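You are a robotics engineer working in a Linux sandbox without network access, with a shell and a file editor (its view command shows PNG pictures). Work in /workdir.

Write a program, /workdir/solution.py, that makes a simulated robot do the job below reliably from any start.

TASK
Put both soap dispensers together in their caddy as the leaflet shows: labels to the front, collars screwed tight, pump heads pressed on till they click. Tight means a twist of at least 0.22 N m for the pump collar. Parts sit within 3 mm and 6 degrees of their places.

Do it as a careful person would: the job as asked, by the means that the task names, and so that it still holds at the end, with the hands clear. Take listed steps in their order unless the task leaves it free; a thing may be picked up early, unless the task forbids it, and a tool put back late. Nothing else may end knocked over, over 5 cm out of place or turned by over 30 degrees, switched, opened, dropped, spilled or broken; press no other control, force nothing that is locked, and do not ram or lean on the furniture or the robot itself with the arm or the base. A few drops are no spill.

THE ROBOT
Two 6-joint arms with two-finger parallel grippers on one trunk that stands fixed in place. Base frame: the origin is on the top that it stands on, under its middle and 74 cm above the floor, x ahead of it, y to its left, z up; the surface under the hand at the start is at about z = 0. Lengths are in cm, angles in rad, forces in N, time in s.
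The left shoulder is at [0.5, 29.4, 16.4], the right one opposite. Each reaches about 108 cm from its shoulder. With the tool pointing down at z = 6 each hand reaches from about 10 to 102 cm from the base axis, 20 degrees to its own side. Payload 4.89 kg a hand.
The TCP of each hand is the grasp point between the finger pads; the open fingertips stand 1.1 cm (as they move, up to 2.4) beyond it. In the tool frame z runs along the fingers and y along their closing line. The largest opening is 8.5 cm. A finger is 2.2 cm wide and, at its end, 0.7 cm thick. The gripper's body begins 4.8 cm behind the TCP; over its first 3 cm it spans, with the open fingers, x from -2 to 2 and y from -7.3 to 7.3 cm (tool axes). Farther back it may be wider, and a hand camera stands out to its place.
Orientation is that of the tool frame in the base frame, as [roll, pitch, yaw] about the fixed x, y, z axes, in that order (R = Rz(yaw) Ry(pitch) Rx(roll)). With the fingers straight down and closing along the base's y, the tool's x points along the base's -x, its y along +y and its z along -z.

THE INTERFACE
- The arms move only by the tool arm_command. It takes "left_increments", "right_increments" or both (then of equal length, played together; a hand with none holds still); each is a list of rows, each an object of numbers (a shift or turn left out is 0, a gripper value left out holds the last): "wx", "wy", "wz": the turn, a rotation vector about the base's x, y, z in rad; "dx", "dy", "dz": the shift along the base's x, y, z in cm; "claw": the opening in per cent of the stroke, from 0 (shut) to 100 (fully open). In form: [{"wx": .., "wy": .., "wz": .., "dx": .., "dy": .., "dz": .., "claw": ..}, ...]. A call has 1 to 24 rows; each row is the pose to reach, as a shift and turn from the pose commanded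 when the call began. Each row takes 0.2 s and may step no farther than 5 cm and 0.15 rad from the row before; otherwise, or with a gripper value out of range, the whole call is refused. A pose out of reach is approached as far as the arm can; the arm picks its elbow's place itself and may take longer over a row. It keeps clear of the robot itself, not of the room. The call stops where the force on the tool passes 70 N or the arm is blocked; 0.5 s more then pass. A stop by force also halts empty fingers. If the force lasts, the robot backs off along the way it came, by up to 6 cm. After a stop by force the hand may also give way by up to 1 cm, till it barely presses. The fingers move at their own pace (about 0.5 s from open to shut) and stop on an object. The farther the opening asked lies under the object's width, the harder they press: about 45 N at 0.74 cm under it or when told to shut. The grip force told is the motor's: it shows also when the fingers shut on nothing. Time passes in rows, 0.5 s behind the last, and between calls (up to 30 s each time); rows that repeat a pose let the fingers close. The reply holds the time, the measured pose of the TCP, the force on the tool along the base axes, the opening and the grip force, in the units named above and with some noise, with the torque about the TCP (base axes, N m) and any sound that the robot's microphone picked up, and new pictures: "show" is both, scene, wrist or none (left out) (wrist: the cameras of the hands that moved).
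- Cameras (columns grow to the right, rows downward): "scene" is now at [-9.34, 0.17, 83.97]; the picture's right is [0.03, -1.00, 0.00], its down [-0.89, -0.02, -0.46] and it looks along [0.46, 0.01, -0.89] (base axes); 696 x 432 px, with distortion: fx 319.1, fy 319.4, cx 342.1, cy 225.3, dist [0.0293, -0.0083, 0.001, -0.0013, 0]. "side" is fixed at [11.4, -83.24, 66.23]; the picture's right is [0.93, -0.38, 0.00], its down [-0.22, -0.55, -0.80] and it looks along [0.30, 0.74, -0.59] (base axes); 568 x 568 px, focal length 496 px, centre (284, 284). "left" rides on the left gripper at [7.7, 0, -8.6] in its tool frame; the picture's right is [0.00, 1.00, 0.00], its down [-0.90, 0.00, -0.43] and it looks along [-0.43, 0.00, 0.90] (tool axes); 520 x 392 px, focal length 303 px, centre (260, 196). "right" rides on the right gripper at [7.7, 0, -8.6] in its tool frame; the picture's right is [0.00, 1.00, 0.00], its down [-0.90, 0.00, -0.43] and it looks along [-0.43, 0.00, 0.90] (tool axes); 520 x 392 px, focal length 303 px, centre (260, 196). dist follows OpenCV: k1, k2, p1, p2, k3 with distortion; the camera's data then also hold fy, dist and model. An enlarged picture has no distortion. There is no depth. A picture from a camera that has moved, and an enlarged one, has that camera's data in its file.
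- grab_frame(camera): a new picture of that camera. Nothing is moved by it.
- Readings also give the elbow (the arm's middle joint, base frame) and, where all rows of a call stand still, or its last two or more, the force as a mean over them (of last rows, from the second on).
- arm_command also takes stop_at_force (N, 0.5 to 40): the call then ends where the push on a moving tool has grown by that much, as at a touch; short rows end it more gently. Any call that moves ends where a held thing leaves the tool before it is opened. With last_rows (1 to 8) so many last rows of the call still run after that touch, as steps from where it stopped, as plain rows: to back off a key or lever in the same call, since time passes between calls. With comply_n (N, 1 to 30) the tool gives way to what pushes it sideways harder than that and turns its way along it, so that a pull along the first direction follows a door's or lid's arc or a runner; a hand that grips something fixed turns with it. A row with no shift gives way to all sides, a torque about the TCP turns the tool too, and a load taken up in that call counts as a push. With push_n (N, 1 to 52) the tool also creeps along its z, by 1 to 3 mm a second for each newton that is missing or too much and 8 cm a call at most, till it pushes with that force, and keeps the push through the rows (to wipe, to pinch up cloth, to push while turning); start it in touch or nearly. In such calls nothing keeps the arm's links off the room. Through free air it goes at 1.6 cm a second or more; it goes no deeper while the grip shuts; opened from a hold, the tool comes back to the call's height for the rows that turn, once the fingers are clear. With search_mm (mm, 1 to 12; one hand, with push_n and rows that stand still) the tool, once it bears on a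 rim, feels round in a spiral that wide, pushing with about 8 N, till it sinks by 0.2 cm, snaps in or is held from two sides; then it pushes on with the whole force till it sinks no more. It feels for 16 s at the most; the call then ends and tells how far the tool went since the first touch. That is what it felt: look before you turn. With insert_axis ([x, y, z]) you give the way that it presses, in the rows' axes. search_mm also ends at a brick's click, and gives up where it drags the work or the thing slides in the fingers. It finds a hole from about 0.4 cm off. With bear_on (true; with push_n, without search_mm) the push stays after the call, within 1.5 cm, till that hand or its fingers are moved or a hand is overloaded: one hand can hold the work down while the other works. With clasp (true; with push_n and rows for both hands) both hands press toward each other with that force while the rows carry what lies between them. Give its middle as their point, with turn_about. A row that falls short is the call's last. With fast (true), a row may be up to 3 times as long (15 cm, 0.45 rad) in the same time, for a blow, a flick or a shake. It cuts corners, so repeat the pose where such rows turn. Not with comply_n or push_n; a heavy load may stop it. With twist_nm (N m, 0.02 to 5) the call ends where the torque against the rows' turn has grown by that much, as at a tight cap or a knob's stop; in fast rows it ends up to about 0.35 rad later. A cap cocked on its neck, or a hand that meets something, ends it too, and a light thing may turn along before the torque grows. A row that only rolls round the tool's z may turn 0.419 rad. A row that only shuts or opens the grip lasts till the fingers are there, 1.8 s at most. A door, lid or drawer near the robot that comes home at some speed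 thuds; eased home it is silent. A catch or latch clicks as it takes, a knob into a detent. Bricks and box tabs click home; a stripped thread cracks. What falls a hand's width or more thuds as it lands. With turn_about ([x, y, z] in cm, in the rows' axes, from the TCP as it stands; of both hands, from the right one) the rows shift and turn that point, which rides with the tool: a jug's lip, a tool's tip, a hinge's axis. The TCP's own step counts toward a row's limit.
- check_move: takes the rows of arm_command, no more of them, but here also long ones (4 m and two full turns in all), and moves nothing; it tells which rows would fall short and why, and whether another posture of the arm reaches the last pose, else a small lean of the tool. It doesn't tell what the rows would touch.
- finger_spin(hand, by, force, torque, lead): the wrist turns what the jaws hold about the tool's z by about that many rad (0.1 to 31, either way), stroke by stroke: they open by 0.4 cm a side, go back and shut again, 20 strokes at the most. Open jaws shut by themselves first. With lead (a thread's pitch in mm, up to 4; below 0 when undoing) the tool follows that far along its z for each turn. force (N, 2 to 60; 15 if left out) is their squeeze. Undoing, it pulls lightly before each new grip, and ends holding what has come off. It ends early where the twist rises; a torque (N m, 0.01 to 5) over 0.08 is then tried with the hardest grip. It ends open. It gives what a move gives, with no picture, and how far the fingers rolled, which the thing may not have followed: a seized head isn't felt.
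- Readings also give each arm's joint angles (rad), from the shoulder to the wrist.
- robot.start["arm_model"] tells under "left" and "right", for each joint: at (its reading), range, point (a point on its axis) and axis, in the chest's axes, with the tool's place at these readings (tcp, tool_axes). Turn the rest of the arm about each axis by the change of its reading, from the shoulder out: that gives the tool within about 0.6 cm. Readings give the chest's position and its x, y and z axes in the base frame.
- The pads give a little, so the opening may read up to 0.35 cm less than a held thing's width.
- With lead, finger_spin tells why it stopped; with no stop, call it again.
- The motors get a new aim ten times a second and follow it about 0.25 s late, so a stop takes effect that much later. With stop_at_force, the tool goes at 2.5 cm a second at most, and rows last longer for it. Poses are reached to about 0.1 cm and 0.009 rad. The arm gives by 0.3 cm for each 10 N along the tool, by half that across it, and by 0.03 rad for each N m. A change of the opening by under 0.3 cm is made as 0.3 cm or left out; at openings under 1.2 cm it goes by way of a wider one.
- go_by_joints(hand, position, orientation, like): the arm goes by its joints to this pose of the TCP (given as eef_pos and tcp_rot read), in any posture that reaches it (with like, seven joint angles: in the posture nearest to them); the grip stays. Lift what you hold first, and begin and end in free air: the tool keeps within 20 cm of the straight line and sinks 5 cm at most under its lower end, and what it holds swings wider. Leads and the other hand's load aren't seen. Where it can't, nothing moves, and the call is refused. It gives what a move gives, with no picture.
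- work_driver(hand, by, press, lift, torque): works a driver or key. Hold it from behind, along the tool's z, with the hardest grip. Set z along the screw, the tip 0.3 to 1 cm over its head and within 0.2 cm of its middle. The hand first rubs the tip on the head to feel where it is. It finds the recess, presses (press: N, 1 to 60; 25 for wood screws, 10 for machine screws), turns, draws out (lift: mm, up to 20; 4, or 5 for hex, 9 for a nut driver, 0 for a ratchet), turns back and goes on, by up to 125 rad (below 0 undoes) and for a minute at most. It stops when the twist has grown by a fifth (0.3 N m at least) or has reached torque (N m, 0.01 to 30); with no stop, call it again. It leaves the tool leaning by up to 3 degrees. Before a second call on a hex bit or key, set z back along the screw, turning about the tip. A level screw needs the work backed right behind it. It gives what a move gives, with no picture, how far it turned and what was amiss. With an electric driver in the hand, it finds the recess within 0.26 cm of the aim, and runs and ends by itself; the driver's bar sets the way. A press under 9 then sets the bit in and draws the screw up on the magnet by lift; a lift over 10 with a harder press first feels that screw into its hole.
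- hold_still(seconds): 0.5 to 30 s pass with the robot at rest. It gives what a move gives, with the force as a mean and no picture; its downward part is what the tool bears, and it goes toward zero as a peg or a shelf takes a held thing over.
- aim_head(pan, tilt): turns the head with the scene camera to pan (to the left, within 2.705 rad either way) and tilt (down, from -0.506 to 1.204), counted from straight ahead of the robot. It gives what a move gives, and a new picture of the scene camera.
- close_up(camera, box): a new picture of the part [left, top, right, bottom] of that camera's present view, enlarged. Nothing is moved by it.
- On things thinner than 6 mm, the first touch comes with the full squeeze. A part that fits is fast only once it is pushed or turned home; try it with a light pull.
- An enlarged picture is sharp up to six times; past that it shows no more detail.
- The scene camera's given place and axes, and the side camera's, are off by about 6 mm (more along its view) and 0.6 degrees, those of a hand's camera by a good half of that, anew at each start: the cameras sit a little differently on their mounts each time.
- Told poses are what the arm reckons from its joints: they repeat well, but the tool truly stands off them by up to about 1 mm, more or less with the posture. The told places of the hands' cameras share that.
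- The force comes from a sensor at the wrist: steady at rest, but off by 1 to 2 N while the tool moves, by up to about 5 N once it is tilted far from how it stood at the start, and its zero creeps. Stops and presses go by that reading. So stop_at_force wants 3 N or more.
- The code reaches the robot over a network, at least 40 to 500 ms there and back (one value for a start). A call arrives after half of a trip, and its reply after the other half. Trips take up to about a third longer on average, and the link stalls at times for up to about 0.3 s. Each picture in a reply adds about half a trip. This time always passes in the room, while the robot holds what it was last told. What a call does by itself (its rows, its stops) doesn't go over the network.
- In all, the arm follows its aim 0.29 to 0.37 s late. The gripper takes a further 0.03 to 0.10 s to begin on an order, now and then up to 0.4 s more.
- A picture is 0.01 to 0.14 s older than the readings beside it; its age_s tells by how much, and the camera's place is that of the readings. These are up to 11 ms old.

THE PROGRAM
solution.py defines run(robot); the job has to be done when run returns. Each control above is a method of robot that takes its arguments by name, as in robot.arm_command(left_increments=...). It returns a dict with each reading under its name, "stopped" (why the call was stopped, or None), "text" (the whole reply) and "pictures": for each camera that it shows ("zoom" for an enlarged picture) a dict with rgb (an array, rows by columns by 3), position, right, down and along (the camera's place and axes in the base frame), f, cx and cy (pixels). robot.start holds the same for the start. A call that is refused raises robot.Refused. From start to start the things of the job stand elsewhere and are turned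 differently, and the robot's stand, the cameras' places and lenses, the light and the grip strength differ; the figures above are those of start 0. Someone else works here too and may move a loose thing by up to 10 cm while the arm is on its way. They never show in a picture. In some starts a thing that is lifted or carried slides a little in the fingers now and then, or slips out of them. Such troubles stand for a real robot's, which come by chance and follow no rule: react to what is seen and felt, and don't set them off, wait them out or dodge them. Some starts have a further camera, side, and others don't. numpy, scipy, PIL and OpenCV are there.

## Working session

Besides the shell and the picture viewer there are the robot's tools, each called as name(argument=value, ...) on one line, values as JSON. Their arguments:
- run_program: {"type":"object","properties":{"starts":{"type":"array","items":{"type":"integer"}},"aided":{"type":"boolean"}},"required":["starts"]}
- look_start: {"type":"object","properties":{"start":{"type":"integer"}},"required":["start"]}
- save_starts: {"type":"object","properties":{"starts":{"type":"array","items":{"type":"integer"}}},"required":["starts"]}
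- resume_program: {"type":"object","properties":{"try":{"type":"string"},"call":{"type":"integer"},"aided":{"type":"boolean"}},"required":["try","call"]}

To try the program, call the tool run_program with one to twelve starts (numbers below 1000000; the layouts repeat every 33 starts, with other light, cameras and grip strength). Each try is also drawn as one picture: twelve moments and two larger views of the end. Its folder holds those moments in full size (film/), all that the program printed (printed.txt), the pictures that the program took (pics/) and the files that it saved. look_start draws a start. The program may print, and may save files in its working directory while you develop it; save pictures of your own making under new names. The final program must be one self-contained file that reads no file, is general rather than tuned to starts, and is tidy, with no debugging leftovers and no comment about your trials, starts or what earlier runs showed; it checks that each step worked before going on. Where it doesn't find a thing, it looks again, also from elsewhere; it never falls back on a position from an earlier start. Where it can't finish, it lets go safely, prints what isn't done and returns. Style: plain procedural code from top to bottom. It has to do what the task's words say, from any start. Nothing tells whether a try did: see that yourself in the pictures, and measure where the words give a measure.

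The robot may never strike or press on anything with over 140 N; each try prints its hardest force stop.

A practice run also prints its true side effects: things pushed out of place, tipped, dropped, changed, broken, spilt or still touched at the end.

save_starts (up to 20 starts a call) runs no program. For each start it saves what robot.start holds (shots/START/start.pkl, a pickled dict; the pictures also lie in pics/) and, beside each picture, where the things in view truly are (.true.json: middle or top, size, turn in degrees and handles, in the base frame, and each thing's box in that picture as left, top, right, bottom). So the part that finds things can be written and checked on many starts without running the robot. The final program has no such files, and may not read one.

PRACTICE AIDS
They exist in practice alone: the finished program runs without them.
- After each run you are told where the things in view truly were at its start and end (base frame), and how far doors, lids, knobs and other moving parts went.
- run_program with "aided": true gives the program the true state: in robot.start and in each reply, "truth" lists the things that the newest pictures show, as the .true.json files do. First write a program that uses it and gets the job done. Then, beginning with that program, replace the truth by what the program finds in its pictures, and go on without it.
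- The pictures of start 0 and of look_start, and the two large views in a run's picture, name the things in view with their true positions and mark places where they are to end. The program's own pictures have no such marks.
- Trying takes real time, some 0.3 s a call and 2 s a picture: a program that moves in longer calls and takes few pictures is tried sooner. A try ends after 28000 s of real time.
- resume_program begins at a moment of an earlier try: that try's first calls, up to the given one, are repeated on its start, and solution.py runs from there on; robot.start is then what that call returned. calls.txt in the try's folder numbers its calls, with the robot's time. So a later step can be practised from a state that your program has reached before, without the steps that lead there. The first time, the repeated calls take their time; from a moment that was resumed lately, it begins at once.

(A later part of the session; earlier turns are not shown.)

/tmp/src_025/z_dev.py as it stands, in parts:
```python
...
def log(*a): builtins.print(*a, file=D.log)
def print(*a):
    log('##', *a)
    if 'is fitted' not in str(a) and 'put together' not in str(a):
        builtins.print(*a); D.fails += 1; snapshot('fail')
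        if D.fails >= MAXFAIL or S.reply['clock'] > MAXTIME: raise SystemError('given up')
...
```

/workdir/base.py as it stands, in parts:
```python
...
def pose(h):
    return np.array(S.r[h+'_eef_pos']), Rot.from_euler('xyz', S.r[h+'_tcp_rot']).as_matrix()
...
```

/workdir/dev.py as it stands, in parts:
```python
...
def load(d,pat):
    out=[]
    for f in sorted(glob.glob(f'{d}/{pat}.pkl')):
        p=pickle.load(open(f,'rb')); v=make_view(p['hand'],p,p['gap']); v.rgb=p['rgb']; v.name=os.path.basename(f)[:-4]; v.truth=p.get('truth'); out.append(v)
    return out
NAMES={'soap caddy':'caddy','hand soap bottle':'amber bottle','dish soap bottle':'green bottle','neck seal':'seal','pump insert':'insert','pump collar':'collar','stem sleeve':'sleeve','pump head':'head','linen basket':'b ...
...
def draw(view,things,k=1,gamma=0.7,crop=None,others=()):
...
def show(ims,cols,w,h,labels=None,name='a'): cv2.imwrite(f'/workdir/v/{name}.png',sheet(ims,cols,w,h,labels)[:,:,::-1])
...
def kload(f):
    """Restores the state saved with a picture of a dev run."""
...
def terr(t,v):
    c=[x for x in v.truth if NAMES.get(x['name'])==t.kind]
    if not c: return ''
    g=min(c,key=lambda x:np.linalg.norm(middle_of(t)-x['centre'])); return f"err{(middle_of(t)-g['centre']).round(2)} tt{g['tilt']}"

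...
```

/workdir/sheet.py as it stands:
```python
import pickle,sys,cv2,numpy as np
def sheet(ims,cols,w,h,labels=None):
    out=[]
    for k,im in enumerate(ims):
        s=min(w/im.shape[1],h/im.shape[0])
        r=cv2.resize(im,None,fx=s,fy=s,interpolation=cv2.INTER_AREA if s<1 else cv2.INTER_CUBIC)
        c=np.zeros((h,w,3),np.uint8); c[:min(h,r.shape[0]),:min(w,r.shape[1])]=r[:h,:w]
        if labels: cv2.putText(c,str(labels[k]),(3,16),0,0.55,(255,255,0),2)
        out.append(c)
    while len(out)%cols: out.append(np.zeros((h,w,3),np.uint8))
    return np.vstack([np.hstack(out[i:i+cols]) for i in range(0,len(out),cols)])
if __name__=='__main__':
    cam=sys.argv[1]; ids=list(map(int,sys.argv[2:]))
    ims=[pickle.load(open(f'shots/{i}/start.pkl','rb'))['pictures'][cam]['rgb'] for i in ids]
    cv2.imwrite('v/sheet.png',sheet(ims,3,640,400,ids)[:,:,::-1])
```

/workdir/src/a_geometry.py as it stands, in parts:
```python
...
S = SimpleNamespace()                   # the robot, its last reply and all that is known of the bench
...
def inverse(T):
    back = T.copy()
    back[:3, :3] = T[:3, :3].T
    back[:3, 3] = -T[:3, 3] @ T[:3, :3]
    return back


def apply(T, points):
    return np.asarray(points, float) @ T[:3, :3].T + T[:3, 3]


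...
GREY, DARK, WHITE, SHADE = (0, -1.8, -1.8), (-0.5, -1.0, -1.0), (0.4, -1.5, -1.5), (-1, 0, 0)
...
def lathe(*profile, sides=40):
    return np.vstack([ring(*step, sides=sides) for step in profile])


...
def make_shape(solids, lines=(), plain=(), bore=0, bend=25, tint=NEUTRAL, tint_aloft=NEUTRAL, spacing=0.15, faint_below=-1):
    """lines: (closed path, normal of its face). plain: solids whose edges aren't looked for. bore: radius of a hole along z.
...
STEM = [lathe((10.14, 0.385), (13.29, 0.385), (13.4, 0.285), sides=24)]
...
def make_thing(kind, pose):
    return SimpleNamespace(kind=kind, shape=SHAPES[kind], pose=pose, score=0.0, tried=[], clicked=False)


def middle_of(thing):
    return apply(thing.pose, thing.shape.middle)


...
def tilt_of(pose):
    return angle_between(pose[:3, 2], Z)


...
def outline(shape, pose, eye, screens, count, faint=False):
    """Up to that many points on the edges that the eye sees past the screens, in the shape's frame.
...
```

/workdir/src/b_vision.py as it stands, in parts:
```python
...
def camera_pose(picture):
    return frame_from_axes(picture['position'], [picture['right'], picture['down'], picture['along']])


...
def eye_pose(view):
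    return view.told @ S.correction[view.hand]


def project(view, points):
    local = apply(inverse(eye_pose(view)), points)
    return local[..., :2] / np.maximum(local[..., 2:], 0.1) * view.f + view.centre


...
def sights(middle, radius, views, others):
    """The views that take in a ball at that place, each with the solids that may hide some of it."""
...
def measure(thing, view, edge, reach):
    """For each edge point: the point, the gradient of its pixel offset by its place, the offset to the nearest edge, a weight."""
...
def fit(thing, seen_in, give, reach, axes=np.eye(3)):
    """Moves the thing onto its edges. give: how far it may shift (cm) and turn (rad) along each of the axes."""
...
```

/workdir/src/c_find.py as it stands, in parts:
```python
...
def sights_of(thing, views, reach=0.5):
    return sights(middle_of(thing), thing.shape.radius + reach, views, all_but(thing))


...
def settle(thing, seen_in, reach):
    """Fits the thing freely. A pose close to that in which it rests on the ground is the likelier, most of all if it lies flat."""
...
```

```bash
cd /workdir && cat sh.py dev.py | head -80; ls runs/026_start256/d | tr '\n' ' '; python sh.py v/a.png 3 520 392 runs/026_start256/d/0224_grip_inser.jpg runs/026_start256/d/0234_grip_inser.jpg runs/026_start256/d/0244_grip_inser.jpg runs/026_start256/d/0215_rec_inser.jpg $(ls runs/026_start256/d/0*_grip_inser.jpg | head -1) runs/026_start256/d/0293_rec_inser.jpg
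```

```text
import sys,cv2,pickle,os
from sheet import sheet
# usage: sh.py out cols w h files...   (pkl pictures are turned by 180 degrees)
out,cols,w,h=sys.argv[1],int(sys.argv[2]),int(sys.argv[3]),int(sys.argv[4])
ims=[pickle.load(open(f,'rb'))['rgb'][::-1,::-1].copy() if f.endswith('pkl') else cv2.imread(f)[:,:,::-1] for f in sys.argv[5:]]
cv2.imwrite(out,sheet(ims,cols,w,h,[os.path.basename(f)[:-4] for f in sys.argv[5:]])[:,:,::-1])
import glob,pickle,time,sys,os
for _f in sorted(glob.glob('/workdir/src/[a-y]_*.py')): exec(compile(open(_f).read(),_f,'exec'))
from sheet import sheet
np.set_printoptions(precision=3,suppress=True,linewidth=200)
M0=frame((7.7,0,-8.6),(0,-0.4446,0))@turned(Z,90)
def reset():
    S.mount={h:M0 for h in HANDS}; S.correction={h:np.eye(4) for h in HANDS}; S.things=[]; S.outdated=False
def load(d,pat):
    out=[]
    for f in sorted(glob.glob(f'{d}/{pat}.pkl')):
        p=pickle.load(open(f,'rb')); v=make_view(p['hand'],p,p['gap']); v.rgb=p['rgb']; v.name=os.path.basename(f)[:-4]; v.truth=p.get('truth'); out.append(v)
    return out
NAMES={'soap caddy':'caddy','hand soap bottle':'amber bottle','dish soap bottle':'green bottle','neck seal':'seal','pump insert':'insert','pump collar':'collar','stem sleeve':'sleeve','pump head':'head','linen basket':'basket','leaflet':'leaflet','bottle board':'bottle board','pump board':'pump board'}
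def from_truth(t):
    k=NAMES.get(t['name'])
    if k is None: return None
    T=turned(Z,t['yaw']-90); T[:3,3]=t['centre']-T[:3,:3]@SHAPES[k].middle
    if k in('caddy','leaflet','basket','bottle board','pump board'): T[2,3]=0
    elif not t['tilt']: T[2,3]=t['foot_top_z'][0]
    th=make_thing(k,T); th.tilt=t['tilt']; th.centre=np.array(t['centre']); return th
def truth(d): return [from_truth(t) for t in pickle.load(open(d+'/truth.p','rb')).values()]
def draw(view,things,k=1,gamma=0.7,crop=None,others=()):
    im=cv2.resize((255*(view.rgb/255.)**gamma).astype('u1'),None,fx=k,fy=k,interpolation=cv2.INTER_CUBIC)
    for t in things:
        if t is None: continue
        e=outline(t.shape,t.pose,eye_pose(view)[:3,3],planes_in([view.fingers,*others]),200); P=apply(t.pose,e.point); O=getattr(e,'outward',P)
        for (u,v),o in zip((project(view,P)+.5)*k-.5,O):
            if 0<=u<im.shape[1]-1 and 0<=v<im.shape[0]-1: im[int(round(v)),int(round(u))]=(0,255,0) if o.any() else (255,0,255); im[int(round(v)),int(round(u))+1 if u<im.shape[1]-2 else 0]=im[int(round(v)),int(round(u))]
    if crop is not None:
        c=(project(view,crop[0])+.5)*k; r=int(crop[1]*pixels_per_cm(view,crop[0])*k/2); im=cv2.getRectSubPix(im,(2*r,2*r),(float(round(c[0]))-.5,float(round(c[1]))-.5))
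    return im[::-1,::-1].copy()
def show(ims,cols,w,h,labels=None,name='a'): cv2.imwrite(f'/workdir/v/{name}.png',sheet(ims,cols,w,h,labels)[:,:,::-1])
DIRS=sorted(glob.glob('/workdir/runs/013_start*'))
def calib(d):
    reset(); f=d+'/corr.p'
    if os.path.exists(f): S.correction=pickle.load(open(f,'rb'))

def fixtures(d):
    S.things=[make_thing(k,T) for k,T in pickle.load(open(d+'/fix.p','rb'))]+[make_thing('arm base',frame((6,y,0))) for y in (42,-42)]+[make_thing('mast',np.eye(4))]
def err(t,T):
    g=min((x for x in T if x and (x.kind==t.kind or 1)),key=lambda x:np.linalg.norm(x.centre-middle_of(t))); return g,middle_of(t)-g.centre

def kload(f):
    """Restores the state saved with a picture of a dev run."""
    p=pickle.load(open(f,'rb')); p['rgb']=cv2.imdecode(p['jpg'],-1); S.mount,S.correction=p['mount'],p['correction']; S.things=[]; S.held=None; S.stacks={k:{} for k in POCKETS}; S.outdated=False
    for k,P,sc,fitted,held in p['things']:
        if k not in SHAPES: continue
        t=make_thing(k,P); t.score=sc; S.things.append(t)
        if held: S.held=t
    v=make_view(p['hand'],p,p['gap']); v.rgb=p['rgb']; v.truth=p['truth']; v.why=p['why']; v.name=os.path.basename(f)[:-4]
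    return v
def terr(t,v):
    c=[x for x in v.truth if NAMES.get(x['name'])==t.kind]
    if not c: return ''
    g=min(c,key=lambda x:np.linalg.norm(middle_of(t)-x['centre'])); return f"err{(middle_of(t)-g['centre']).round(2)} tt{g['tilt']}"

def stload(f):
    saved=pickle.load(open(f,'rb')); start=saved.pop('start'); last=saved.pop('last',None); vars(S).update(saved); S.robot=SimpleNamespace(start=start); S.reply=last; S.views=[]
    for t in S.things+S.spares: t.shape=SHAPES[t.kind]
    S.arms={h:make_arm(h) for h in HANDS}
0056_survey0.jpg 0056_survey1.jpg 0056_survey2.jpg 0056_survey3.jpg 0056_survey4.jpg 0056_survey5.jpg 0064_rec_green.jpg 0068_rec_green.jpg 0075_rec_green.jpg 0085_grip_green.jpg 0086_seat_bottle.jpg 0091_grip_green.jpg 0096_home_bottle.jpg 0106_rec_amber.jpg 0109_rec_amber.jpg 0119_grip_amber.jpg 0120_seat_bottle.jpg 0124_grip_amber.jpg 0128_grip_amber.jpg 0129_seat_bottle.jpg 0138_home_bottle.jpg 0141_rec_seal.jpg 0150_grip_seal.jpg 0152_seat_seal.jpg 0159_home_seal.jpg 0162_rec_seal.jpg 0171_grip_seal.jpg 0173_seat_seal.jpg 0177_grip_seal.jpg 0181_grip_seal.jpg 0183_seat_seal.jpg 0189_home_seal.jpg 0194_rec_inser.jpg 0203_grip_inser.jpg 0205_seat_insert.jpg 0212_home_insert.jpg 0215_rec_inser.jpg 0224_grip_inser.jpg 0226_seat_insert.jpg 0230_grip_inser.jpg 0234_grip_inser.jpg 0236_seat_insert.jpg 0240_grip_inser.jpg 0244_grip_inser.jpg 0246_seat_insert.jpg 0250_grip_inser.jpg 0254_grip_inser.jpg 0256_seat_insert.jpg 0260_grip_inser.jpg 0264_grip_inser.jpg 0266_seat_insert.jpg 0270_grip_inser.jpg 0274_grip_inser.jpg 0276_seat_insert.jpg 0280_grip_inser.jpg 0282_grip_inser.jpg 0293_rec_inser.jpg 0316_survey0.jpg 0316_survey1.jpg 0316_survey2.jpg 0316_survey3.jpg 0316_survey4.jpg 0316_survey5.jpg 0316_survey6.jpg 0324_rec_inser.jpg 
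```

View /workdir/v/a.png

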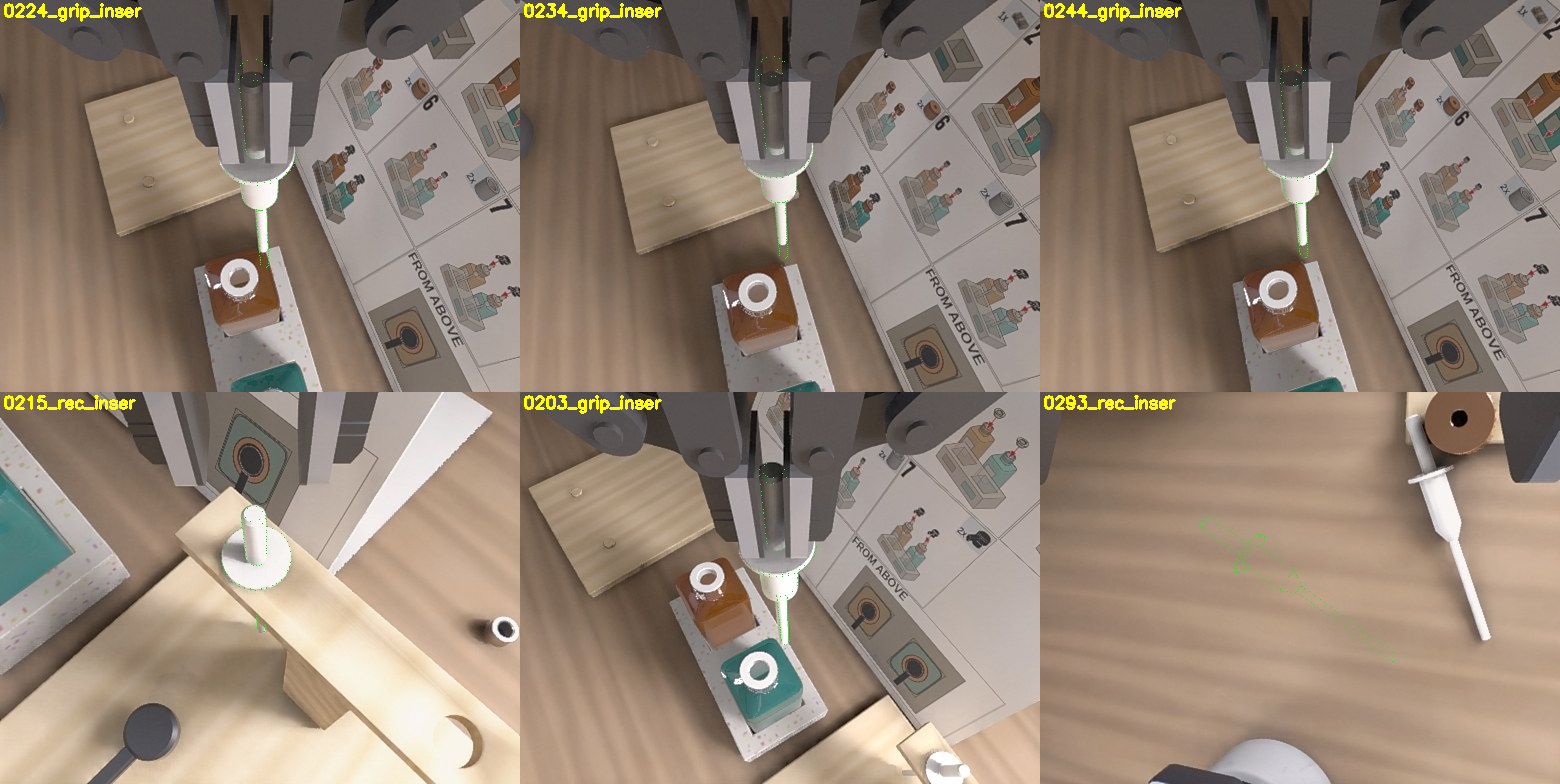

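```bash
cd /workdir && grep -h "grip \[.*insert" runs/02[3-6]_*/log.txt | awk '{print}' | wc -l; for d in runs/025_* runs/026_*; do grep -B1 "grip \[.*insert" $d/log.txt | grep -v "^--" | paste - - | awk -v d=$d '{print d, $0}' | sed 's/close_up look<check_grip<//; s/runs.//' | cut -c1-200 | head -3; done; awk '/===== install \[\(.insert/{c++} c>=1' runs/026_start240/log.txt | grep "##\|=====\|grip \[\|STOP" | cut -c1-200 | head -50
```

```text
91
025_start200 185 R put_on<install	    grip [ 0.02  0.06 13.02] axis [-0.   -0.01 -1.  ] insert 0.18 at[35.67  4.19 19.32] tilt0.2 yaw-150 err[-0.03  0.01  0.02] truetilt1 dyaw2
025_start200 207 R put_on<install	    grip [-0.08 -0.08 13.02] axis [ 0.    0.01 -1.  ] insert 0.19 at[36.09 14.05 19.18] tilt0.1 yaw-150 err[ 0.07 -0.05 -0.02] truetilt0 dyaw1
025_start202 197 R put_on<install	    grip [ 0.04  0.   12.96] axis [ 0.    0.01 -1.  ] insert 0.20 at[36.43  1.66 19.23] tilt0.2 yaw-135 err[-0.08  0.04  0.03] truetilt0 dyaw-0
025_start202 218 R put_on<install	    grip [-0.04 -0.   13.03] axis [ 0.  0. -1.] insert 0.17 at[36.17 -8.1  19.28] tilt0.1 yaw-165 err[-0.04  0.1  -0.02] truetilt0 dyaw-2
025_start203 246 R put_on<install	    grip [-0.08 -0.1  12.97] axis [-0.  0. -1.] insert 0.17 at[33.23  7.9  19.37] tilt0.2 yaw-167 err[ 0.05 -0.08  0.07] truetilt0 dyaw-0
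025_start203 267 R put_on<install	    grip [ 0.02 -0.   12.96] axis [ 0.   -0.01 -1.  ] insert 0.18 at[36.04 16.85 19.28] tilt0.3 yaw-153 err[ 0.06  0.03 -0.02] truetilt0 dyaw-1
025_start206 216 L put_on<install	    grip [-0.11  0.1  12.99] axis [ 0.01 -0.   -1.  ] insert 0.18 at[33.44 11.93 19.27] tilt0.2 yaw-162 err[ 0.22  0.03 -0.03] truetilt0 dyaw1
025_start206 237 L put_on<install	    grip [-0.1   0.02 12.99] axis [ 0.  0. -1.] insert 0.23 at[36.25  3.09 19.34] tilt0.2 yaw-162 err[ 0.13 -0.12  0.04] truetilt0 dyaw5
025_start211 183 R put_on<install	    grip [-0.06 -0.01 13.06] axis [-0.   -0.01 -1.  ] insert 0.17 at[34.77  9.62 19.34] tilt0.2 yaw-145 err[ 0.09  0.14 -0.06] truetilt0 dyaw2
025_start211 204 R put_on<install	    grip [-0.08 -0.04 13.05] axis [ 0.  0. -1.] insert 0.21 at[36.13 18.78 19.29] tilt0.1 yaw-160 err[ 0.04  0.08 -0.01] truetilt0 dyaw2
025_start214 215 L put_on<install	    grip [-0.22 -0.06 12.96] axis [ 0.01  0.01 -1.  ] insert 0.16 at[33.91  2.93 19.3 ] tilt0.3 yaw-172 err[ 0.01 -0.04  0.  ] truetilt0 dyaw2
025_start214 236 L put_on<install	    grip [-0.09  0.12 13.01] axis [-0.   -0.01 -1.  ] insert 0.22 at[35.24 11.65 19.32] tilt0.0 yaw-157 err[ 0.04  0.05 -0.08] truetilt0 dyaw1
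025_start215 185 L put_on<install	    grip [-0.05 -0.08 12.93] axis [-0.    0.01 -1.  ] insert 0.16 at[34.   10.14 19.28] tilt0.1 yaw-153 err[-0.08 -0.06 -0.12] truetilt1 dyaw2
025_start215 207 L put_on<install	    grip [-0.07 -0.1  13.02] axis [ 0.    0.01 -1.  ] insert 0.14 at[35.42  0.86 19.22] tilt0.4 yaw177 err[-0.22 -0.12 -0.08] truetilt1 dyaw0
025_start220 173 R put_on<install	    grip [ 0.04 -0.06 13.06] axis [-0.    0.01 -1.  ] insert 0.20 at[34.47 12.84 19.28] tilt0.2 yaw-160 err[ 0.07  0.15 -0.02] truetilt0 dyaw1
025_start220 195 R put_on<install	    grip [-0.05 -0.03 13.06] axis [ 0.01  0.01 -1.  ] insert 0.20 at[35.46  3.9  19.28] tilt0.5 yaw-145 err[ 0.02  0.07 -0.02] truetilt0 dyaw5
025_start224 201 L put_on<install	    grip [ 0.02 -0.05 13.01] axis [ 0.  0. -1.] insert 0.18 at[31.46 11.72 19.24] tilt0.2 yaw-169 err[ 0.14 -0.06 -0.06] truetilt0 dyaw-4
025_start224 222 L put_on<install	    grip [-0.01  0.   12.98] axis [-0.01 -0.   -1.  ] insert 0.26 at[32.7   2.81 19.25] tilt0.1 yaw176 err[ 0.   -0.   -0.05] truetilt0 dyaw-5
025_start226 290 R put_on<install	    grip [ 0.07 -0.08 12.93] axis [-0.01  0.   -1.  ] insert 0.18 at[31.71 -0.24 19.33] tilt0.1 yaw-153 err[ 0.1  -0.04  0.03] truetilt0 dyaw0
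025_start226 311 R put_on<install	    grip [ 0.03 -0.03 12.98] axis [-0.  0. -1.] insert 0.15 at[28.68 -9.4  19.26] tilt0.4 yaw-138 err[ 0.12  0.01 -0.04] truetilt1 dyaw-1
025_start228 187 R put_on<install	    grip [ 0.12  0.06 13.06] axis [-0.   -0.01 -1.  ] insert 0.21 at[36.09  8.63 19.26] tilt0.2 yaw-140 err[-0.01  0.01 -0.04] truetilt0 dyaw-2
025_start228 209 R put_on<install	    grip [ 0.14 -0.03 13.08] axis [-0. -0. -1.] insert 0.23 at[39.52 -0.08 19.27] tilt0.1 yaw-170 err[ 0.03 -0.09 -0.03] truetilt0 dyaw-5
025_start230 209 L put_on<install	    grip [ 0.06  0.01 13.09] axis [-0.01  0.   -1.  ] insert 0.26 at[34.04 18.32 19.24] tilt0.3 yaw-150 err[ 0.16 -0.05  0.04] truetilt0 dyaw-0
025_start230 230 L put_on<install	    grip [-0.37 -0.04 14.66] axis [-0.03  0.01 -1.  ] insert 0.27 at[33.85  9.06 17.61] tilt1.9 yaw-165 err[ 0.75 -0.43 -1.59] truetilt0 dyaw-0
026_start234 230 L put_on<install	    grip [-0.04 -0.01 13.03] axis [-0. -0. -1.] insert 0.20 at[32.93  8.71 19.2 ] tilt0.1 yaw-162 err[ 0.04 -0.2   0.  ] truetilt0 dyaw4
026_start234 251 L put_on<install	    grip [-0.1  -0.07 13.06] axis [ 0.    0.01 -1.  ] insert 0.25 at[35.26 17.21 19.24] tilt0.3 yaw-163 err[ 0.1  -0.09 -0.06] truetilt0 dyaw1
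026_start238 232 L put_on<install	    grip [-0.03  0.02 13.1 ] axis [ 0.   -0.01 -1.  ] insert 0.26 at[33.45 13.31 19.3 ] tilt0.2 yaw-163 err[-0.03 -0.   -0.1 ] truetilt1 dyaw7
026_start238 254 L put_on<install	    grip [-0.03 -0.09 13.7 ] axis [-0.01  0.   -1.  ] insert 0.21 at[35.56  4.82 18.55] tilt0.7 yaw-149 err[ 0.01 -0.24 -0.35] truetilt0 dyaw11
026_start240 314 L put_on<install	    grip [ 0.06 -0.05 13.14] axis [ 0.  0. -1.] insert 0.20 at[35.7  -3.38 19.29] tilt0.0 yaw171 err[ 0.01 -0.09 -0.01] truetilt0 dyaw-12
026_start240 338 R put_on<install	    grip [ 1.24  0.01 12.51] axis [-0.09 -0.   -1.  ] insert 0.23 at[34.36  2.94 19.83] tilt5.6 yaw-144 err[-0.19 -0.46  0.5 ] truetilt0 dyaw0
026_start240 344 R put_on<install	    grip [ 1.27  0.02 12.51] axis [-0.09 -0.   -1.  ] insert 0.21 at[32.87  4.86 12.72] tilt0.1 yaw-144 err[-0.23 -0.55  0.42] truetilt5 dyaw-0
026_start243 192 R put_on<install	    grip [ 0.07  0.01 12.95] axis [ 0.  0. -1.] insert 0.15 at[36.16 11.19 19.34] tilt0.4 yaw-152 err[-0.06  0.05  0.04] truetilt0 dyaw-0
026_start243 214 R put_on<install	    grip [ 0.03 -0.01 13.  ] axis [-0.  0. -1.] insert 0.17 at[35.29  1.54 19.3 ] tilt0.2 yaw-168 err[ 0.01  0.04 -0.01] truetilt0 dyaw0
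026_start246 182 L put_on<install	    grip [-0.23  0.01 12.97] axis [ 0. -0. -1.] insert 0.23 at[37.78 -0.31 19.35] tilt0.3 yaw-179 err[ 0.01 -0.2  -0.05] truetilt0 dyaw-1
026_start246 203 L put_on<install	    grip [-0.11  0.04 13.11] axis [-0.   -0.01 -1.  ] insert 0.19 at[36.13  8.62 19.39] tilt0.3 yaw-164 err[ 0.   -0.08 -0.01] truetilt0 dyaw-1
026_start249 187 R put_on<install	    grip [ 0.67  0.07 12.92] axis [-0.06 -0.01 -1.  ] insert 0.24 at[33.76  2.9  19.36] tilt3.3 yaw-133 err[-0.04 -0.22  0.04] truetilt0 dyaw1
026_start249 193 R put_on<install	    grip [ 0.64  0.08 12.93] axis [-0.06 -0.01 -1.  ] insert 0.25 at[31.99  4.1  12.31] tilt0.2 yaw-133 err[-0.01 -0.22  0.01] truetilt4 dyaw1
026_start249 197 R put_on<install	    grip [ 0.63  0.07 12.94] axis [-0.06 -0.01 -1.  ] insert 0.25 at[34.06  3.53 19.27] tilt0.4 yaw-133 err[-0.07 -0.14  0.07] truetilt3 dyaw1
026_start250 173 R put_on<install	    grip [ 0.01  0.   13.04] axis [ 0.  0. -1.] insert 0.18 at[36.76  1.53 19.27] tilt0.3 yaw-138 err[-0.02  0.1  -0.03] truetilt0 dyaw0
026_start250 194 R put_on<install	    grip [ 0.08 -0.03 13.  ] axis [-0.  0. -1.] insert 0.18 at[36.43 -7.9  19.21] tilt0.2 yaw-153 err[0.   0.11 0.01] truetilt0 dyaw1
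026_start251 177 L put_on<install	    grip [-0.07  0.1  13.02] axis [ 0. -0. -1.] insert 0.20 at[37.53 18.17 19.25] tilt0.4 yaw-164 err[ 0.07  0.13 -0.05] truetilt0 dyaw1
026_start251 198 L put_on<install	    grip [ 0.06  0.13 13.03] axis [ 0. -0. -1.] insert 0.28 at[34.65  9.32 19.24] tilt0.1 yaw-149 err[-0.03  0.12  0.04] truetilt0 dyaw17
026_start252 185 R put_on<install	    grip [ 0.04 -0.01 12.98] axis [-0.  0. -1.] insert 0.16 at[37.34 14.43 19.31] tilt0.1 yaw-144 err[0.05 0.03 0.01] truetilt0 dyaw-5
026_start252 207 R put_on<install	    grip [ 0.01 -0.06 13.02] axis [-0.    0.01 -1.  ] insert 0.13 at[38.68  5.39 19.27] tilt0.2 yaw-159 err[-0.03  0.   -0.03] truetilt0 dyaw-1
026_start254 179 L put_on<install	    grip [-0.02 -0.05 13.01] axis [ 0.  0. -1.] insert 0.24 at[33.66  3.69 19.35] tilt0.3 yaw-164 err[ 0.07 -0.18 -0.05] truetilt0 dyaw-1
026_start254 201 L put_on<install	    grip [ 0.11 -0.06 12.95] axis [-0.01  0.   -1.  ] insert 0.22 at[34.21 12.52 19.3 ] tilt0.2 yaw-164 err[ 0.09 -0.1   0.  ] truetilt0 dyaw6
026_start256 203 R put_on<install	    grip [ 0.06 -0.09 12.98] axis [-0.01  0.   -1.  ] insert 0.19 at[38.08 -4.02 19.26] tilt0.5 yaw-153 err[ 0.06 -0.06 -0.04] truetilt0 dyaw-0
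026_start256 224 R put_on<install	    grip [ 1.13 -0.1  12.63] axis [-0.09  0.   -1.  ] insert 0.31 at[38.47  4.67 19.77] tilt5.0 yaw-153 err[-0.13 -0.48  0.44] truetilt0 dyaw-1
026_start256 230 R put_on<install	    grip [ 1.12 -0.09 12.62] axis [-0.09  0.   -1.  ] insert 0.21 at[36.79  6.56 12.64] tilt0.2 yaw-153 err[-0.08 -0.53  0.34] truetilt5 dyaw-1
026_start258 194 L put_on<install	    grip [ 0.18 -0.09 13.06] axis [-0.    0.01 -1.  ] insert 0.23 at[30.75 20.98 19.27] tilt0.2 yaw-159 err[-0.04 -0.04 -0.03] truetilt0 dyaw-0
026_start258 216 L put_on<install	    grip [-0.03 -0.02 13.04] axis [ 0.01 -0.   -1.  ] insert 0.12 at[28.93 12.84 19.26] tilt0.3 yaw-174 err[-0.04 -0.14 -0.04] truetilt0 dyaw-5
===== install [('insert', 'green bottle')] call 302 cpu 130 real 1060
    grip [ 0.06 -0.05 13.14] axis [ 0.  0. -1.] insert 0.20 at[35.7  -3.38 19.29] tilt0.0 yaw171 err[ 0.01 -0.09 -0.01] truetilt0 dyaw-12
## 540 s: the insert is fitted (green bottle)
===== install [('insert', 'amber bottle')] call 324 cpu 132 real 1113
    grip [ 1.24  0.01 12.51] axis [-0.09 -0.   -1.  ] insert 0.23 at[34.36  2.94 19.83] tilt5.6 yaw-144 err[-0.19 -0.46  0.5 ] truetilt0 dyaw0
343 564s R feel<put_on<install n20 {'stop_at_force': 5} p[32.93  4.93 25.3 ] tilt5 yaw66 gap0.76 g42 F[ 0.  -0.3  1.3] STOP stopped in row 5 (right hand): touch 
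    grip [ 1.27  0.02 12.51] axis [-0.09 -0.   -1.  ] insert 0.21 at[32.87  4.86 12.72] tilt0.1 yaw-144 err[-0.23 -0.55  0.42] truetilt5 dyaw-0
    grip [ 1.29  0.03 12.5 ] axis [-0.09 -0.   -1.  ] insert 0.25 at[34.81  4.   19.29] tilt0.4 yaw-144 err[-0.24 -0.58  0.49] truetilt5 dyaw0
353 572s R feel<put_on<install n20 {'stop_at_force': 5} p[33.08  4.97 25.31] tilt5 yaw67 gap0.76 g42 F[ 0.  -0.4  1.1] STOP stopped in row 4 (right hand): touch 
    grip [ 1.29  0.02 12.49] axis [-0.09 -0.   -1.  ] insert 0.19 at[33.05  4.79 12.75] tilt0.4 yaw-143 err[-0.27 -0.56  0.45] truetilt5 dyaw1
    grip [ 1.26  0.01 12.48] axis [-0.09 -0.   -1.  ] insert 0.21 at[34.74  4.13 19.35] tilt0.2 yaw-143 err[-0.27 -0.58  0.55] truetilt5 dyaw1
363 579s R feel<put_on<install n20 {'stop_at_force': 5} p[32.85  4.98 25.31] tilt5 yaw66 gap0.76 g42 F[-0.4 -0.2  1. ] STOP stopped in row 4 (right hand): touch 
    grip [ 1.25  0.01 12.48] axis [-0.09 -0.   -1.  ] insert 0.18 at[32.8   4.89 12.77] tilt0.2 yaw-144 err[-0.29 -0.59  0.47] truetilt5 dyaw0
## 580 s: the insert does not go onto its seat
    grip [ 1.24  0.02 12.65] axis [-0.1 -0.  -1. ] insert 0.26 at[34.81  4.04 19.17] tilt0.1 yaw-143 err[-0.2  -0.56  0.37] truetilt5 dyaw-0
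373 586s R feel<put_on<install n20 {'stop_at_force': 5} p[32.83  5.01 25.33] tilt6 yaw66 gap0.76 g42 F[-0.2 -0.3  1.2] STOP stopped in row 5 (right hand): touch 
    grip [ 1.23  0.02 12.65] axis [-0.1 -0.  -1. ] insert 0.18 at[32.82  5.   12.62] tilt0.1 yaw-144 err[-0.29 -0.5   0.32] truetilt5 dyaw0
    grip [ 1.24  0.02 12.65] axis [-0.09 -0.   -1.  ] insert 0.24 at[34.73  4.07 19.34] tilt0.1 yaw-144 err[-0.27 -0.53  0.34] truetilt5 dyaw0
383 594s R feel<put_on<install n20 {'stop_at_force': 5} p[32.96  4.91 25.33] tilt6 yaw67 gap0.76 g42 F[-0.3 -0.1  0.9] STOP stopped in row 5 (right hand): touch 
    grip [ 1.23  0.02 12.64] axis [-0.09 -0.   -1.  ] insert 0.23 at[32.95  4.9  12.63] tilt0.1 yaw-143 err[-0.26 -0.51  0.33] truetilt5 dyaw1
    grip [ 1.23  0.02 12.65] axis [-0.09 -0.   -1.  ] insert 0.24 at[34.69  4.03 19.32] tilt0.3 yaw-144 err[-0.18 -0.47  0.32] truetilt5 dyaw0
393 602s R feel<put_on<install n20 {'stop_at_force': 5} p[32.99  4.84 25.31] tilt6 yaw67 gap0.76 g42 F[ 0.1 -0.2  1.5] STOP stopped in row 5 (right hand): touch 
    grip [ 1.22  0.02 12.65] axis [-0.09 -0.   -1.  ] insert 0.22 at[32.93  4.89 12.6 ] tilt0.4 yaw-143 err[-0.25 -0.55  0.3 ] truetilt5 dyaw1
## 603 s: the insert does not go onto its seat
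    grip [ 1.22  0.02 12.65] axis [-0.09 -0.   -1.  ] insert 0.24 at[32.89  4.89 14.33] tilt0.4 yaw-143 err[-0.19 -0.55  0.33] truetilt5 dyaw1
## 633 s: the insert is not where it was seen
    grip [ 9.92 -0.01  7.69] axis [-0.86  0.   -0.51] insert 0.15 at[34.38  6.54 19.28] tilt0.3 yaw-9 err[0.05 0.04 0.08] truetilt0 dyaw174
    grip [ 9.92 -0.03  7.69] axis [-0.86  0.   -0.51] insert 0.19 at[34.08  6.56 19.33] tilt0.2 yaw-9 err[-0.01  0.05  0.03] truetilt1 dyaw173
    grip [ 9.9  -0.03  7.7 ] axis [-0.86  0.   -0.51] insert 0.21 at[34.06  6.63 19.29] tilt0.3 yaw-9 err[-0.01  0.01  0.09] truetilt1 dyaw173
## 752 s: the insert does not go onto its seat
```

```bash
cd /workdir && cat > t_slide.py <<'EOF'
import sys; sys.path.insert(0,'/workdir')
from dev import *
rows=[]
for d in sorted(glob.glob('runs/02[3-6]_*')):
    L=open(d+'/log.txt').read().split('\n'); fresh=False
    for l in L:
        if 'take_hold' in l: fresh=True
        if 'close_up look<check_grip' in l and fresh:
            fresh=False; n=int(l.split()[0]); f=f'{d}/k/{n:04d}.pkl'
            p=pickle.load(open(f,'rb'))
            for k,P,sc,fit_,held in p['things']:
                if held:
                    t=make_thing(k,P); c=[x for x in p['truth'] if NAMES.get(x['name'])==k]
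                    if not c: continue
                    g=min(c,key=lambda x:np.linalg.norm(middle_of(t)-x['centre']))
                    tool=camera_pose(p)@inverse(p['mount'][p['hand']])
                    e=g['centre']-middle_of(t)
                    rows.append((k,f,e,e@tool[:3,:3],tilt_of(P),g['tilt'] or 0))
print(len(rows))
for k,f,e,et,t0,t1 in rows:
    if np.linalg.norm(e)>(0.3 if k!='head' else 0.4) or abs(t0-t1)>2.5: print(k,f[5:],e.round(2),'tool',et.round(2),round(t0),t1)
pickle.dump([(k,f) for k,f,*_ in rows],open('/tmp/grips.p','wb'))
EOF
OPENBLAS_NUM_THREADS=1 python t_slide.py
```

```text
403
amber bottle 023_start24/k/0079.pkl [ 0.02  0.01 -0.79] tool [-0.01  0.01  0.79] 0 0
green bottle 023_start32/k/0126.pkl [-0.08 -0.08 -0.39] tool [ 0.08 -0.08  0.39] 1 1
green bottle 023_start5/k/0083.pkl [ 0.    0.06 -0.31] tool [ 0.14 -0.01  0.28] 0 1
seal 024_start1/k/0225.pkl [-0.01  0.01  0.  ] tool [ 0.02 -0.   -0.  ] 0 6
head 024_start11/k/0388.pkl [-0.38 -0.14  0.03] tool [ 0.39 -0.13 -0.03] 0 0
seal 024_start24/k/0189.pkl [ 0.  -0.1 -0. ] tool [ 0.02 -0.1   0.  ] 0 4
amber bottle 024_start6/k/0077.pkl [-0.06  0.11 -0.6 ] tool [ 0.11 -0.05  0.6 ] 0 0
seal 024_start6/k/0160.pkl [ 0.06 -0.09  0.05] tool [-0.12 -0.02 -0.02] 0 6
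amber bottle 025_start202/k/0082.pkl [ 0.03 -0.07 -0.51] tool [ 0.08 -0.03  0.51] 0 0
sleeve 025_start214/k/0343.pkl [ 0.01 -0.   -0.55] tool [-0.01  0.    0.55] 0 1
seal 025_start215/k/0144.pkl [0.3  0.15 0.01] tool [-0.34 -0.01 -0.01] 0 2
insert 025_start215/k/0207.pkl [0.27 0.11 0.11] tool [-0.29  0.06 -0.11] 0 1
amber bottle 025_start226/k/0075.pkl [ 0.02  0.03 -0.44] tool [-0.03 -0.    0.44] 0 0
seal 025_start230/k/0188.pkl [-0.11  0.03  0.02] tool [ 0.11 -0.05 -0.02] 0 5
insert 026_start238/k/0254.pkl [-0.04  0.16 -0.38] tool [0.16 0.05 0.38] 0 0
```

```bash
cd /workdir && cat > t_ins.py <<'EOF'
import sys; sys.path.insert(0,'/workdir')
from dev import *
G_=[f for k,f in pickle.load(open('/tmp/grips.p','rb')) if k=='insert']
print(len(G_))
ims=[];labs=[]
for f in G_[::7][:6]+['runs/026_start256/k/0224.pkl','runs/026_start240/k/0338.pkl']:
    v=kload(f); t=S.held
    tool=v.fingers.pose
    fit(t,sights_of(t,[v],2.5),np.array([.08,.05,.05,.001,.004,.001]),0.1,tool[:3,:3])
    im=draw(v,[t],k=3,gamma=1.0)
    c=project(v,apply(t.pose,(0,0,7.5)))*3; H,W=im.shape[:2]; c=np.array([W,H])-c
    ims.append(cv2.getRectSubPix(im,(330,760),(float(c[0]),float(c[1])-20))); labs.append(f'{f[14:-11]} {t.score:.2f}')
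show(ims,4,330,760,labs)
EOF
OPENBLAS_NUM_THREADS=1 python t_ins.py
```

```text
63
```

View /workdir/v/a.png

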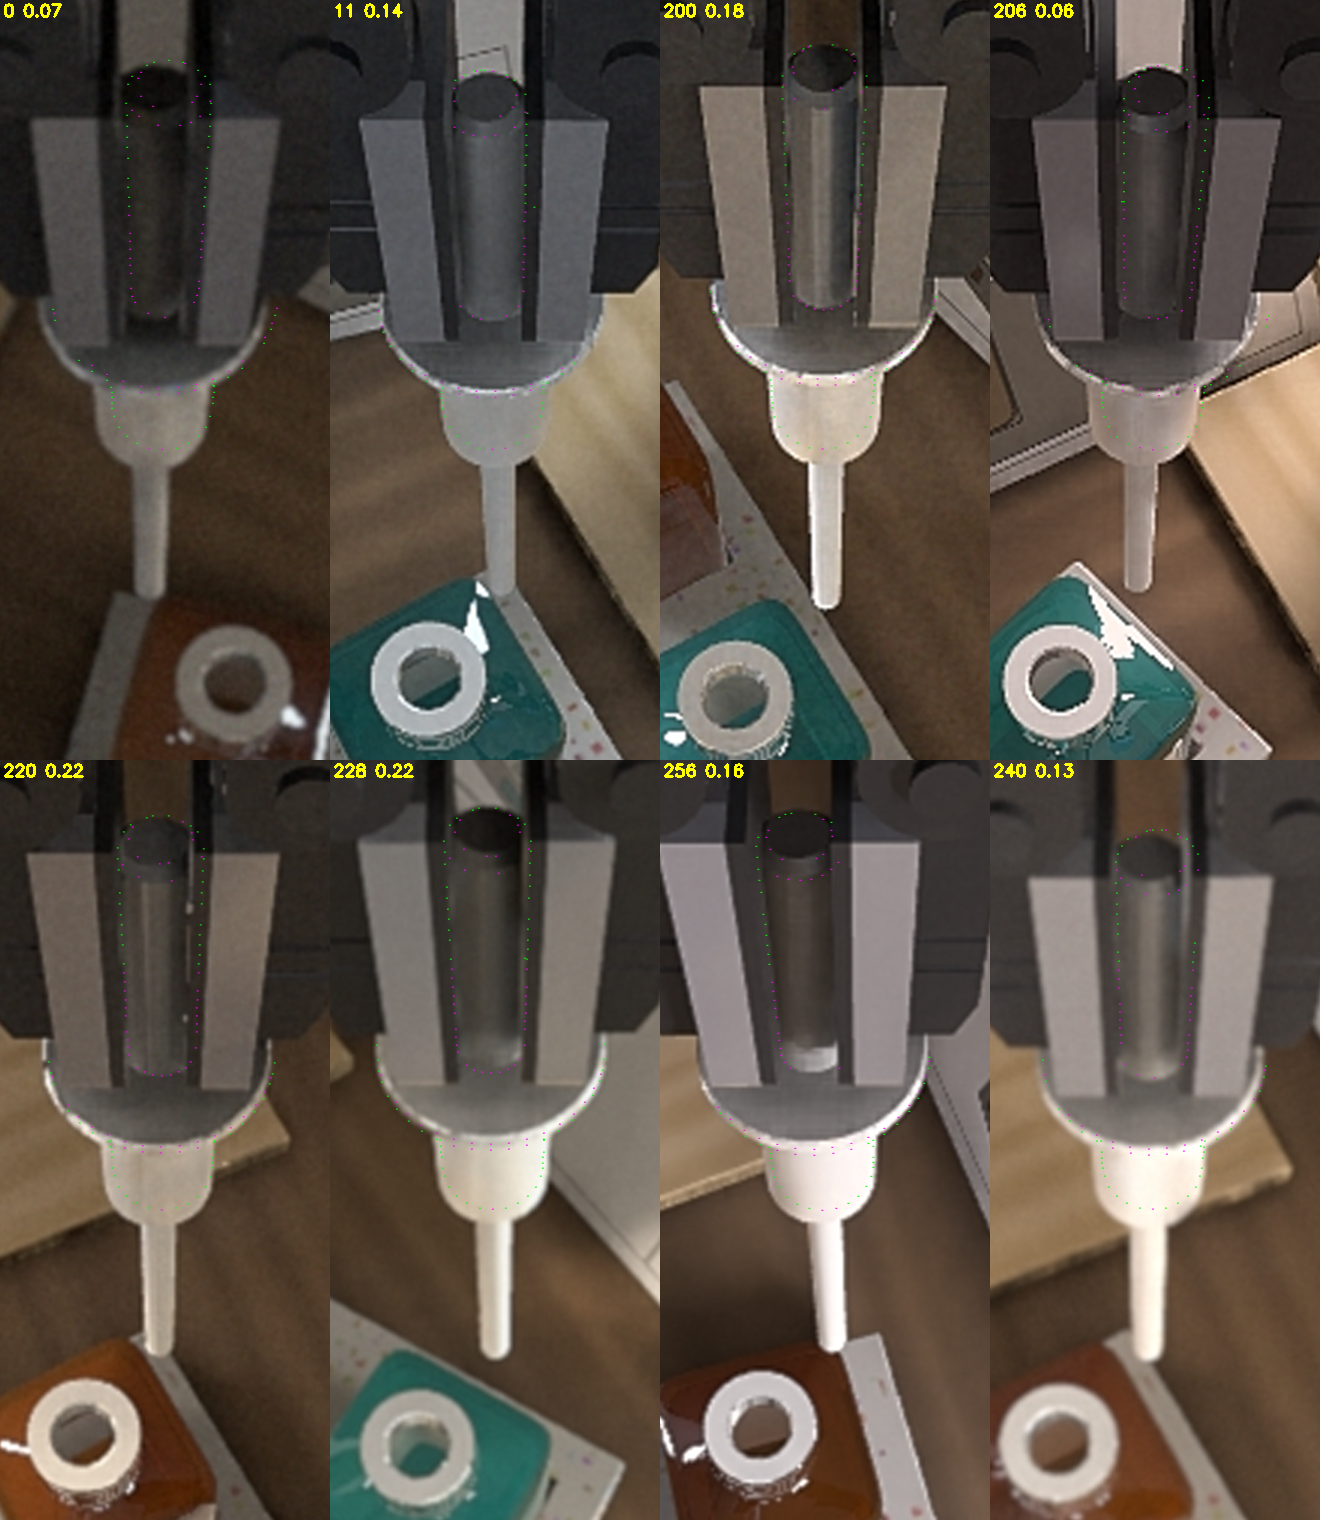

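```bash
cd /workdir && cat > t_ins2.py <<'EOF'
import sys; sys.path.insert(0,'/workdir')
from dev import *
G_=[f for k,f in pickle.load(open('/tmp/grips.p','rb')) if k=='insert']
def model(rb=.75,zb=7.2,zc=6.5,rt=.24,rf=1.3,z0=10,z1=10.14,rc=None):
    return make_shape([*STEM, lathe((z0, rf), (z1, rf)), lathe((zc, rc or rt), (zb, rb), (z0, rb), sides=24), lathe((0, rt), (zc, rt), sides=16)], tint=WHITE, faint_below=6.5, spacing=.05)
V=[]
for f in G_:
    v=kload(f); V.append((v,S.held.pose.copy(),dict(S.correction),dict(S.mount)))
def stats(sh):
    acc=collections.defaultdict(list)
    for v,P,c,m in V:
        S.correction,S.mount=c,m
        t=make_thing('insert',P.copy()); t.shape=sh; tool=v.fingers.pose; si=sights(middle_of(t),9,[v],[])
        fit(t,si,np.array([.05,.08,.05,.004,.002,.001]),0.1,tool[:3,:3])
        e=outline(sh,t.pose,eye_pose(v)[:3,3],si[0][1],400,True)
        pts,sl,off,w=measure(t,v,e,0.08)
        out=e.outward@t.pose[:3,:3].T; sgn=(sl*out).sum(1)
        for p,tg,o,s,ww,sl_ in zip(e.point,e.tangent,off,sgn,w,sl):
            if ww>0.3*np.percentile(w,80) and abs(s)>1:
                key=('ring' if abs(tg[2])<.1 else 'side', round(p[2],1) if abs(tg[2])<.1 else int(p[2]), 'front' if abs((t.pose[:3,:3]@tg)@tool[:3,1])>.8 else 'flank')
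                acc[key].append(o/s)
    for k in sorted(acc):
        if len(acc[k])>40: print(k,len(acc[k]),np.round(np.percentile(acc[k],[25,50,75]),3))
stats(model())
EOF
OPENBLAS_NUM_THREADS=1 python t_ins2.py
```

```text
('ring', np.float64(0.0), 'flank') 190 [0.    0.031 0.055]
('ring', np.float64(0.0), 'front') 123 [0.007 0.032 0.057]
('ring', np.float64(7.2), 'flank') 539 [0.015 0.04  0.068]
('ring', np.float64(7.2), 'front') 292 [0.073 0.089 0.105]
('ring', np.float64(10.0), 'flank') 699 [-0.022  0.001  0.017]
('ring', np.float64(10.0), 'front') 246 [-0.026 -0.006  0.012]
('ring', np.float64(10.1), 'flank') 86 [-0.033  0.005  0.02 ]
('ring', np.float64(13.3), 'flank') 352 [-0.032 -0.012  0.01 ]
('ring', np.float64(13.3), 'front') 103 [-0.022 -0.009 -0.002]
('ring', np.float64(13.4), 'front') 65 [-0.029 -0.02  -0.007]
('side', 0, 'flank') 50 [0.006 0.041 0.049]
('side', 1, 'flank') 102 [0.008 0.023 0.047]
('side', 2, 'flank') 300 [0.005 0.017 0.042]
('side', 3, 'flank') 617 [0.009 0.027 0.046]
('side', 4, 'flank') 830 [0.013 0.031 0.046]
('side', 5, 'flank') 562 [0.006 0.024 0.037]
('side', 7, 'flank') 715 [-0.014 -0.     0.009]
('side', 8, 'flank') 228 [-0.012  0.     0.015]
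('side', 10, 'flank') 124 [-0.039 -0.007  0.014]
('side', 11, 'flank') 240 [-0.032 -0.007  0.005]
('side', 12, 'flank') 758 [-0.03  -0.009  0.002]
('side', 13, 'flank') 312 [-0.028 -0.012 -0.   ]
```

```bash
cd /workdir && sed -i 's/^stats(model())/stats(model(zb=7.0,zc=6.3,rt=.26))/' t_ins2.py && OPENBLAS_NUM_THREADS=1 python t_ins2.py; cat > t_x.py <<'EOF'
import sys; sys.path.insert(0,'/workdir')
from dev import *
v=kload('runs/026_start256/k/0324.pkl'); 
t=[t for t in S.things if t.kind=='insert' and tilt_of(t.pose)>20][0]
t.shape=make_shape([*STEM, lathe((10, 1.3), (10.14, 1.3)), lathe((6.3, .26), (7, .75), (10, .75), sides=24), lathe((0, .26), (6.3, .26), sides=16)], tint=WHITE)
print(settle(t,sights_of(t,[v]),0.3),terr(t,v))
show([draw(v,[t],k=3,gamma=1.0)],1,1560,1176)
EOF
OPENBLAS_NUM_THREADS=1 python t_x.py
```

```text
('ring', np.float64(0.0), 'flank') 207 [-0.017  0.007  0.038]
('ring', np.float64(0.0), 'front') 147 [-0.013  0.014  0.036]
('ring', np.float64(7.0), 'flank') 560 [-0.002  0.011  0.028]
('ring', np.float64(7.0), 'front') 270 [0.004 0.02  0.036]
('ring', np.float64(10.0), 'flank') 716 [-0.014  0.001  0.02 ]
('ring', np.float64(10.0), 'front') 232 [-0.014 -0.001  0.014]
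('ring', np.float64(10.1), 'flank') 79 [-0.036 -0.007  0.015]
('ring', np.float64(13.3), 'flank') 306 [-0.029 -0.011  0.01 ]
('ring', np.float64(13.3), 'front') 109 [-0.026 -0.012 -0.004]
('ring', np.float64(13.4), 'front') 86 [-0.028 -0.018 -0.008]
('side', 1, 'flank') 101 [-0.003  0.006  0.02 ]
('side', 2, 'flank') 370 [-0.006  0.005  0.02 ]
('side', 3, 'flank') 777 [-0.003  0.011  0.024]
('side', 4, 'flank') 908 [-0.001  0.01   0.027]
('side', 5, 'flank') 531 [-0.009  0.005  0.021]
('side', 7, 'flank') 923 [-0.014 -0.002  0.01 ]
('side', 8, 'flank') 235 [-0.012  0.001  0.013]
('side', 10, 'flank') 101 [-0.037 -0.004  0.017]
('side', 11, 'flank') 236 [-0.031 -0.006  0.005]
('side', 12, 'flank') 754 [-0.028 -0.007  0.003]
('side', 13, 'flank') 311 [-0.027 -0.012 -0.002]
0.3090604357647018 err[ 0.09 -0.06  0.13] tt84
```

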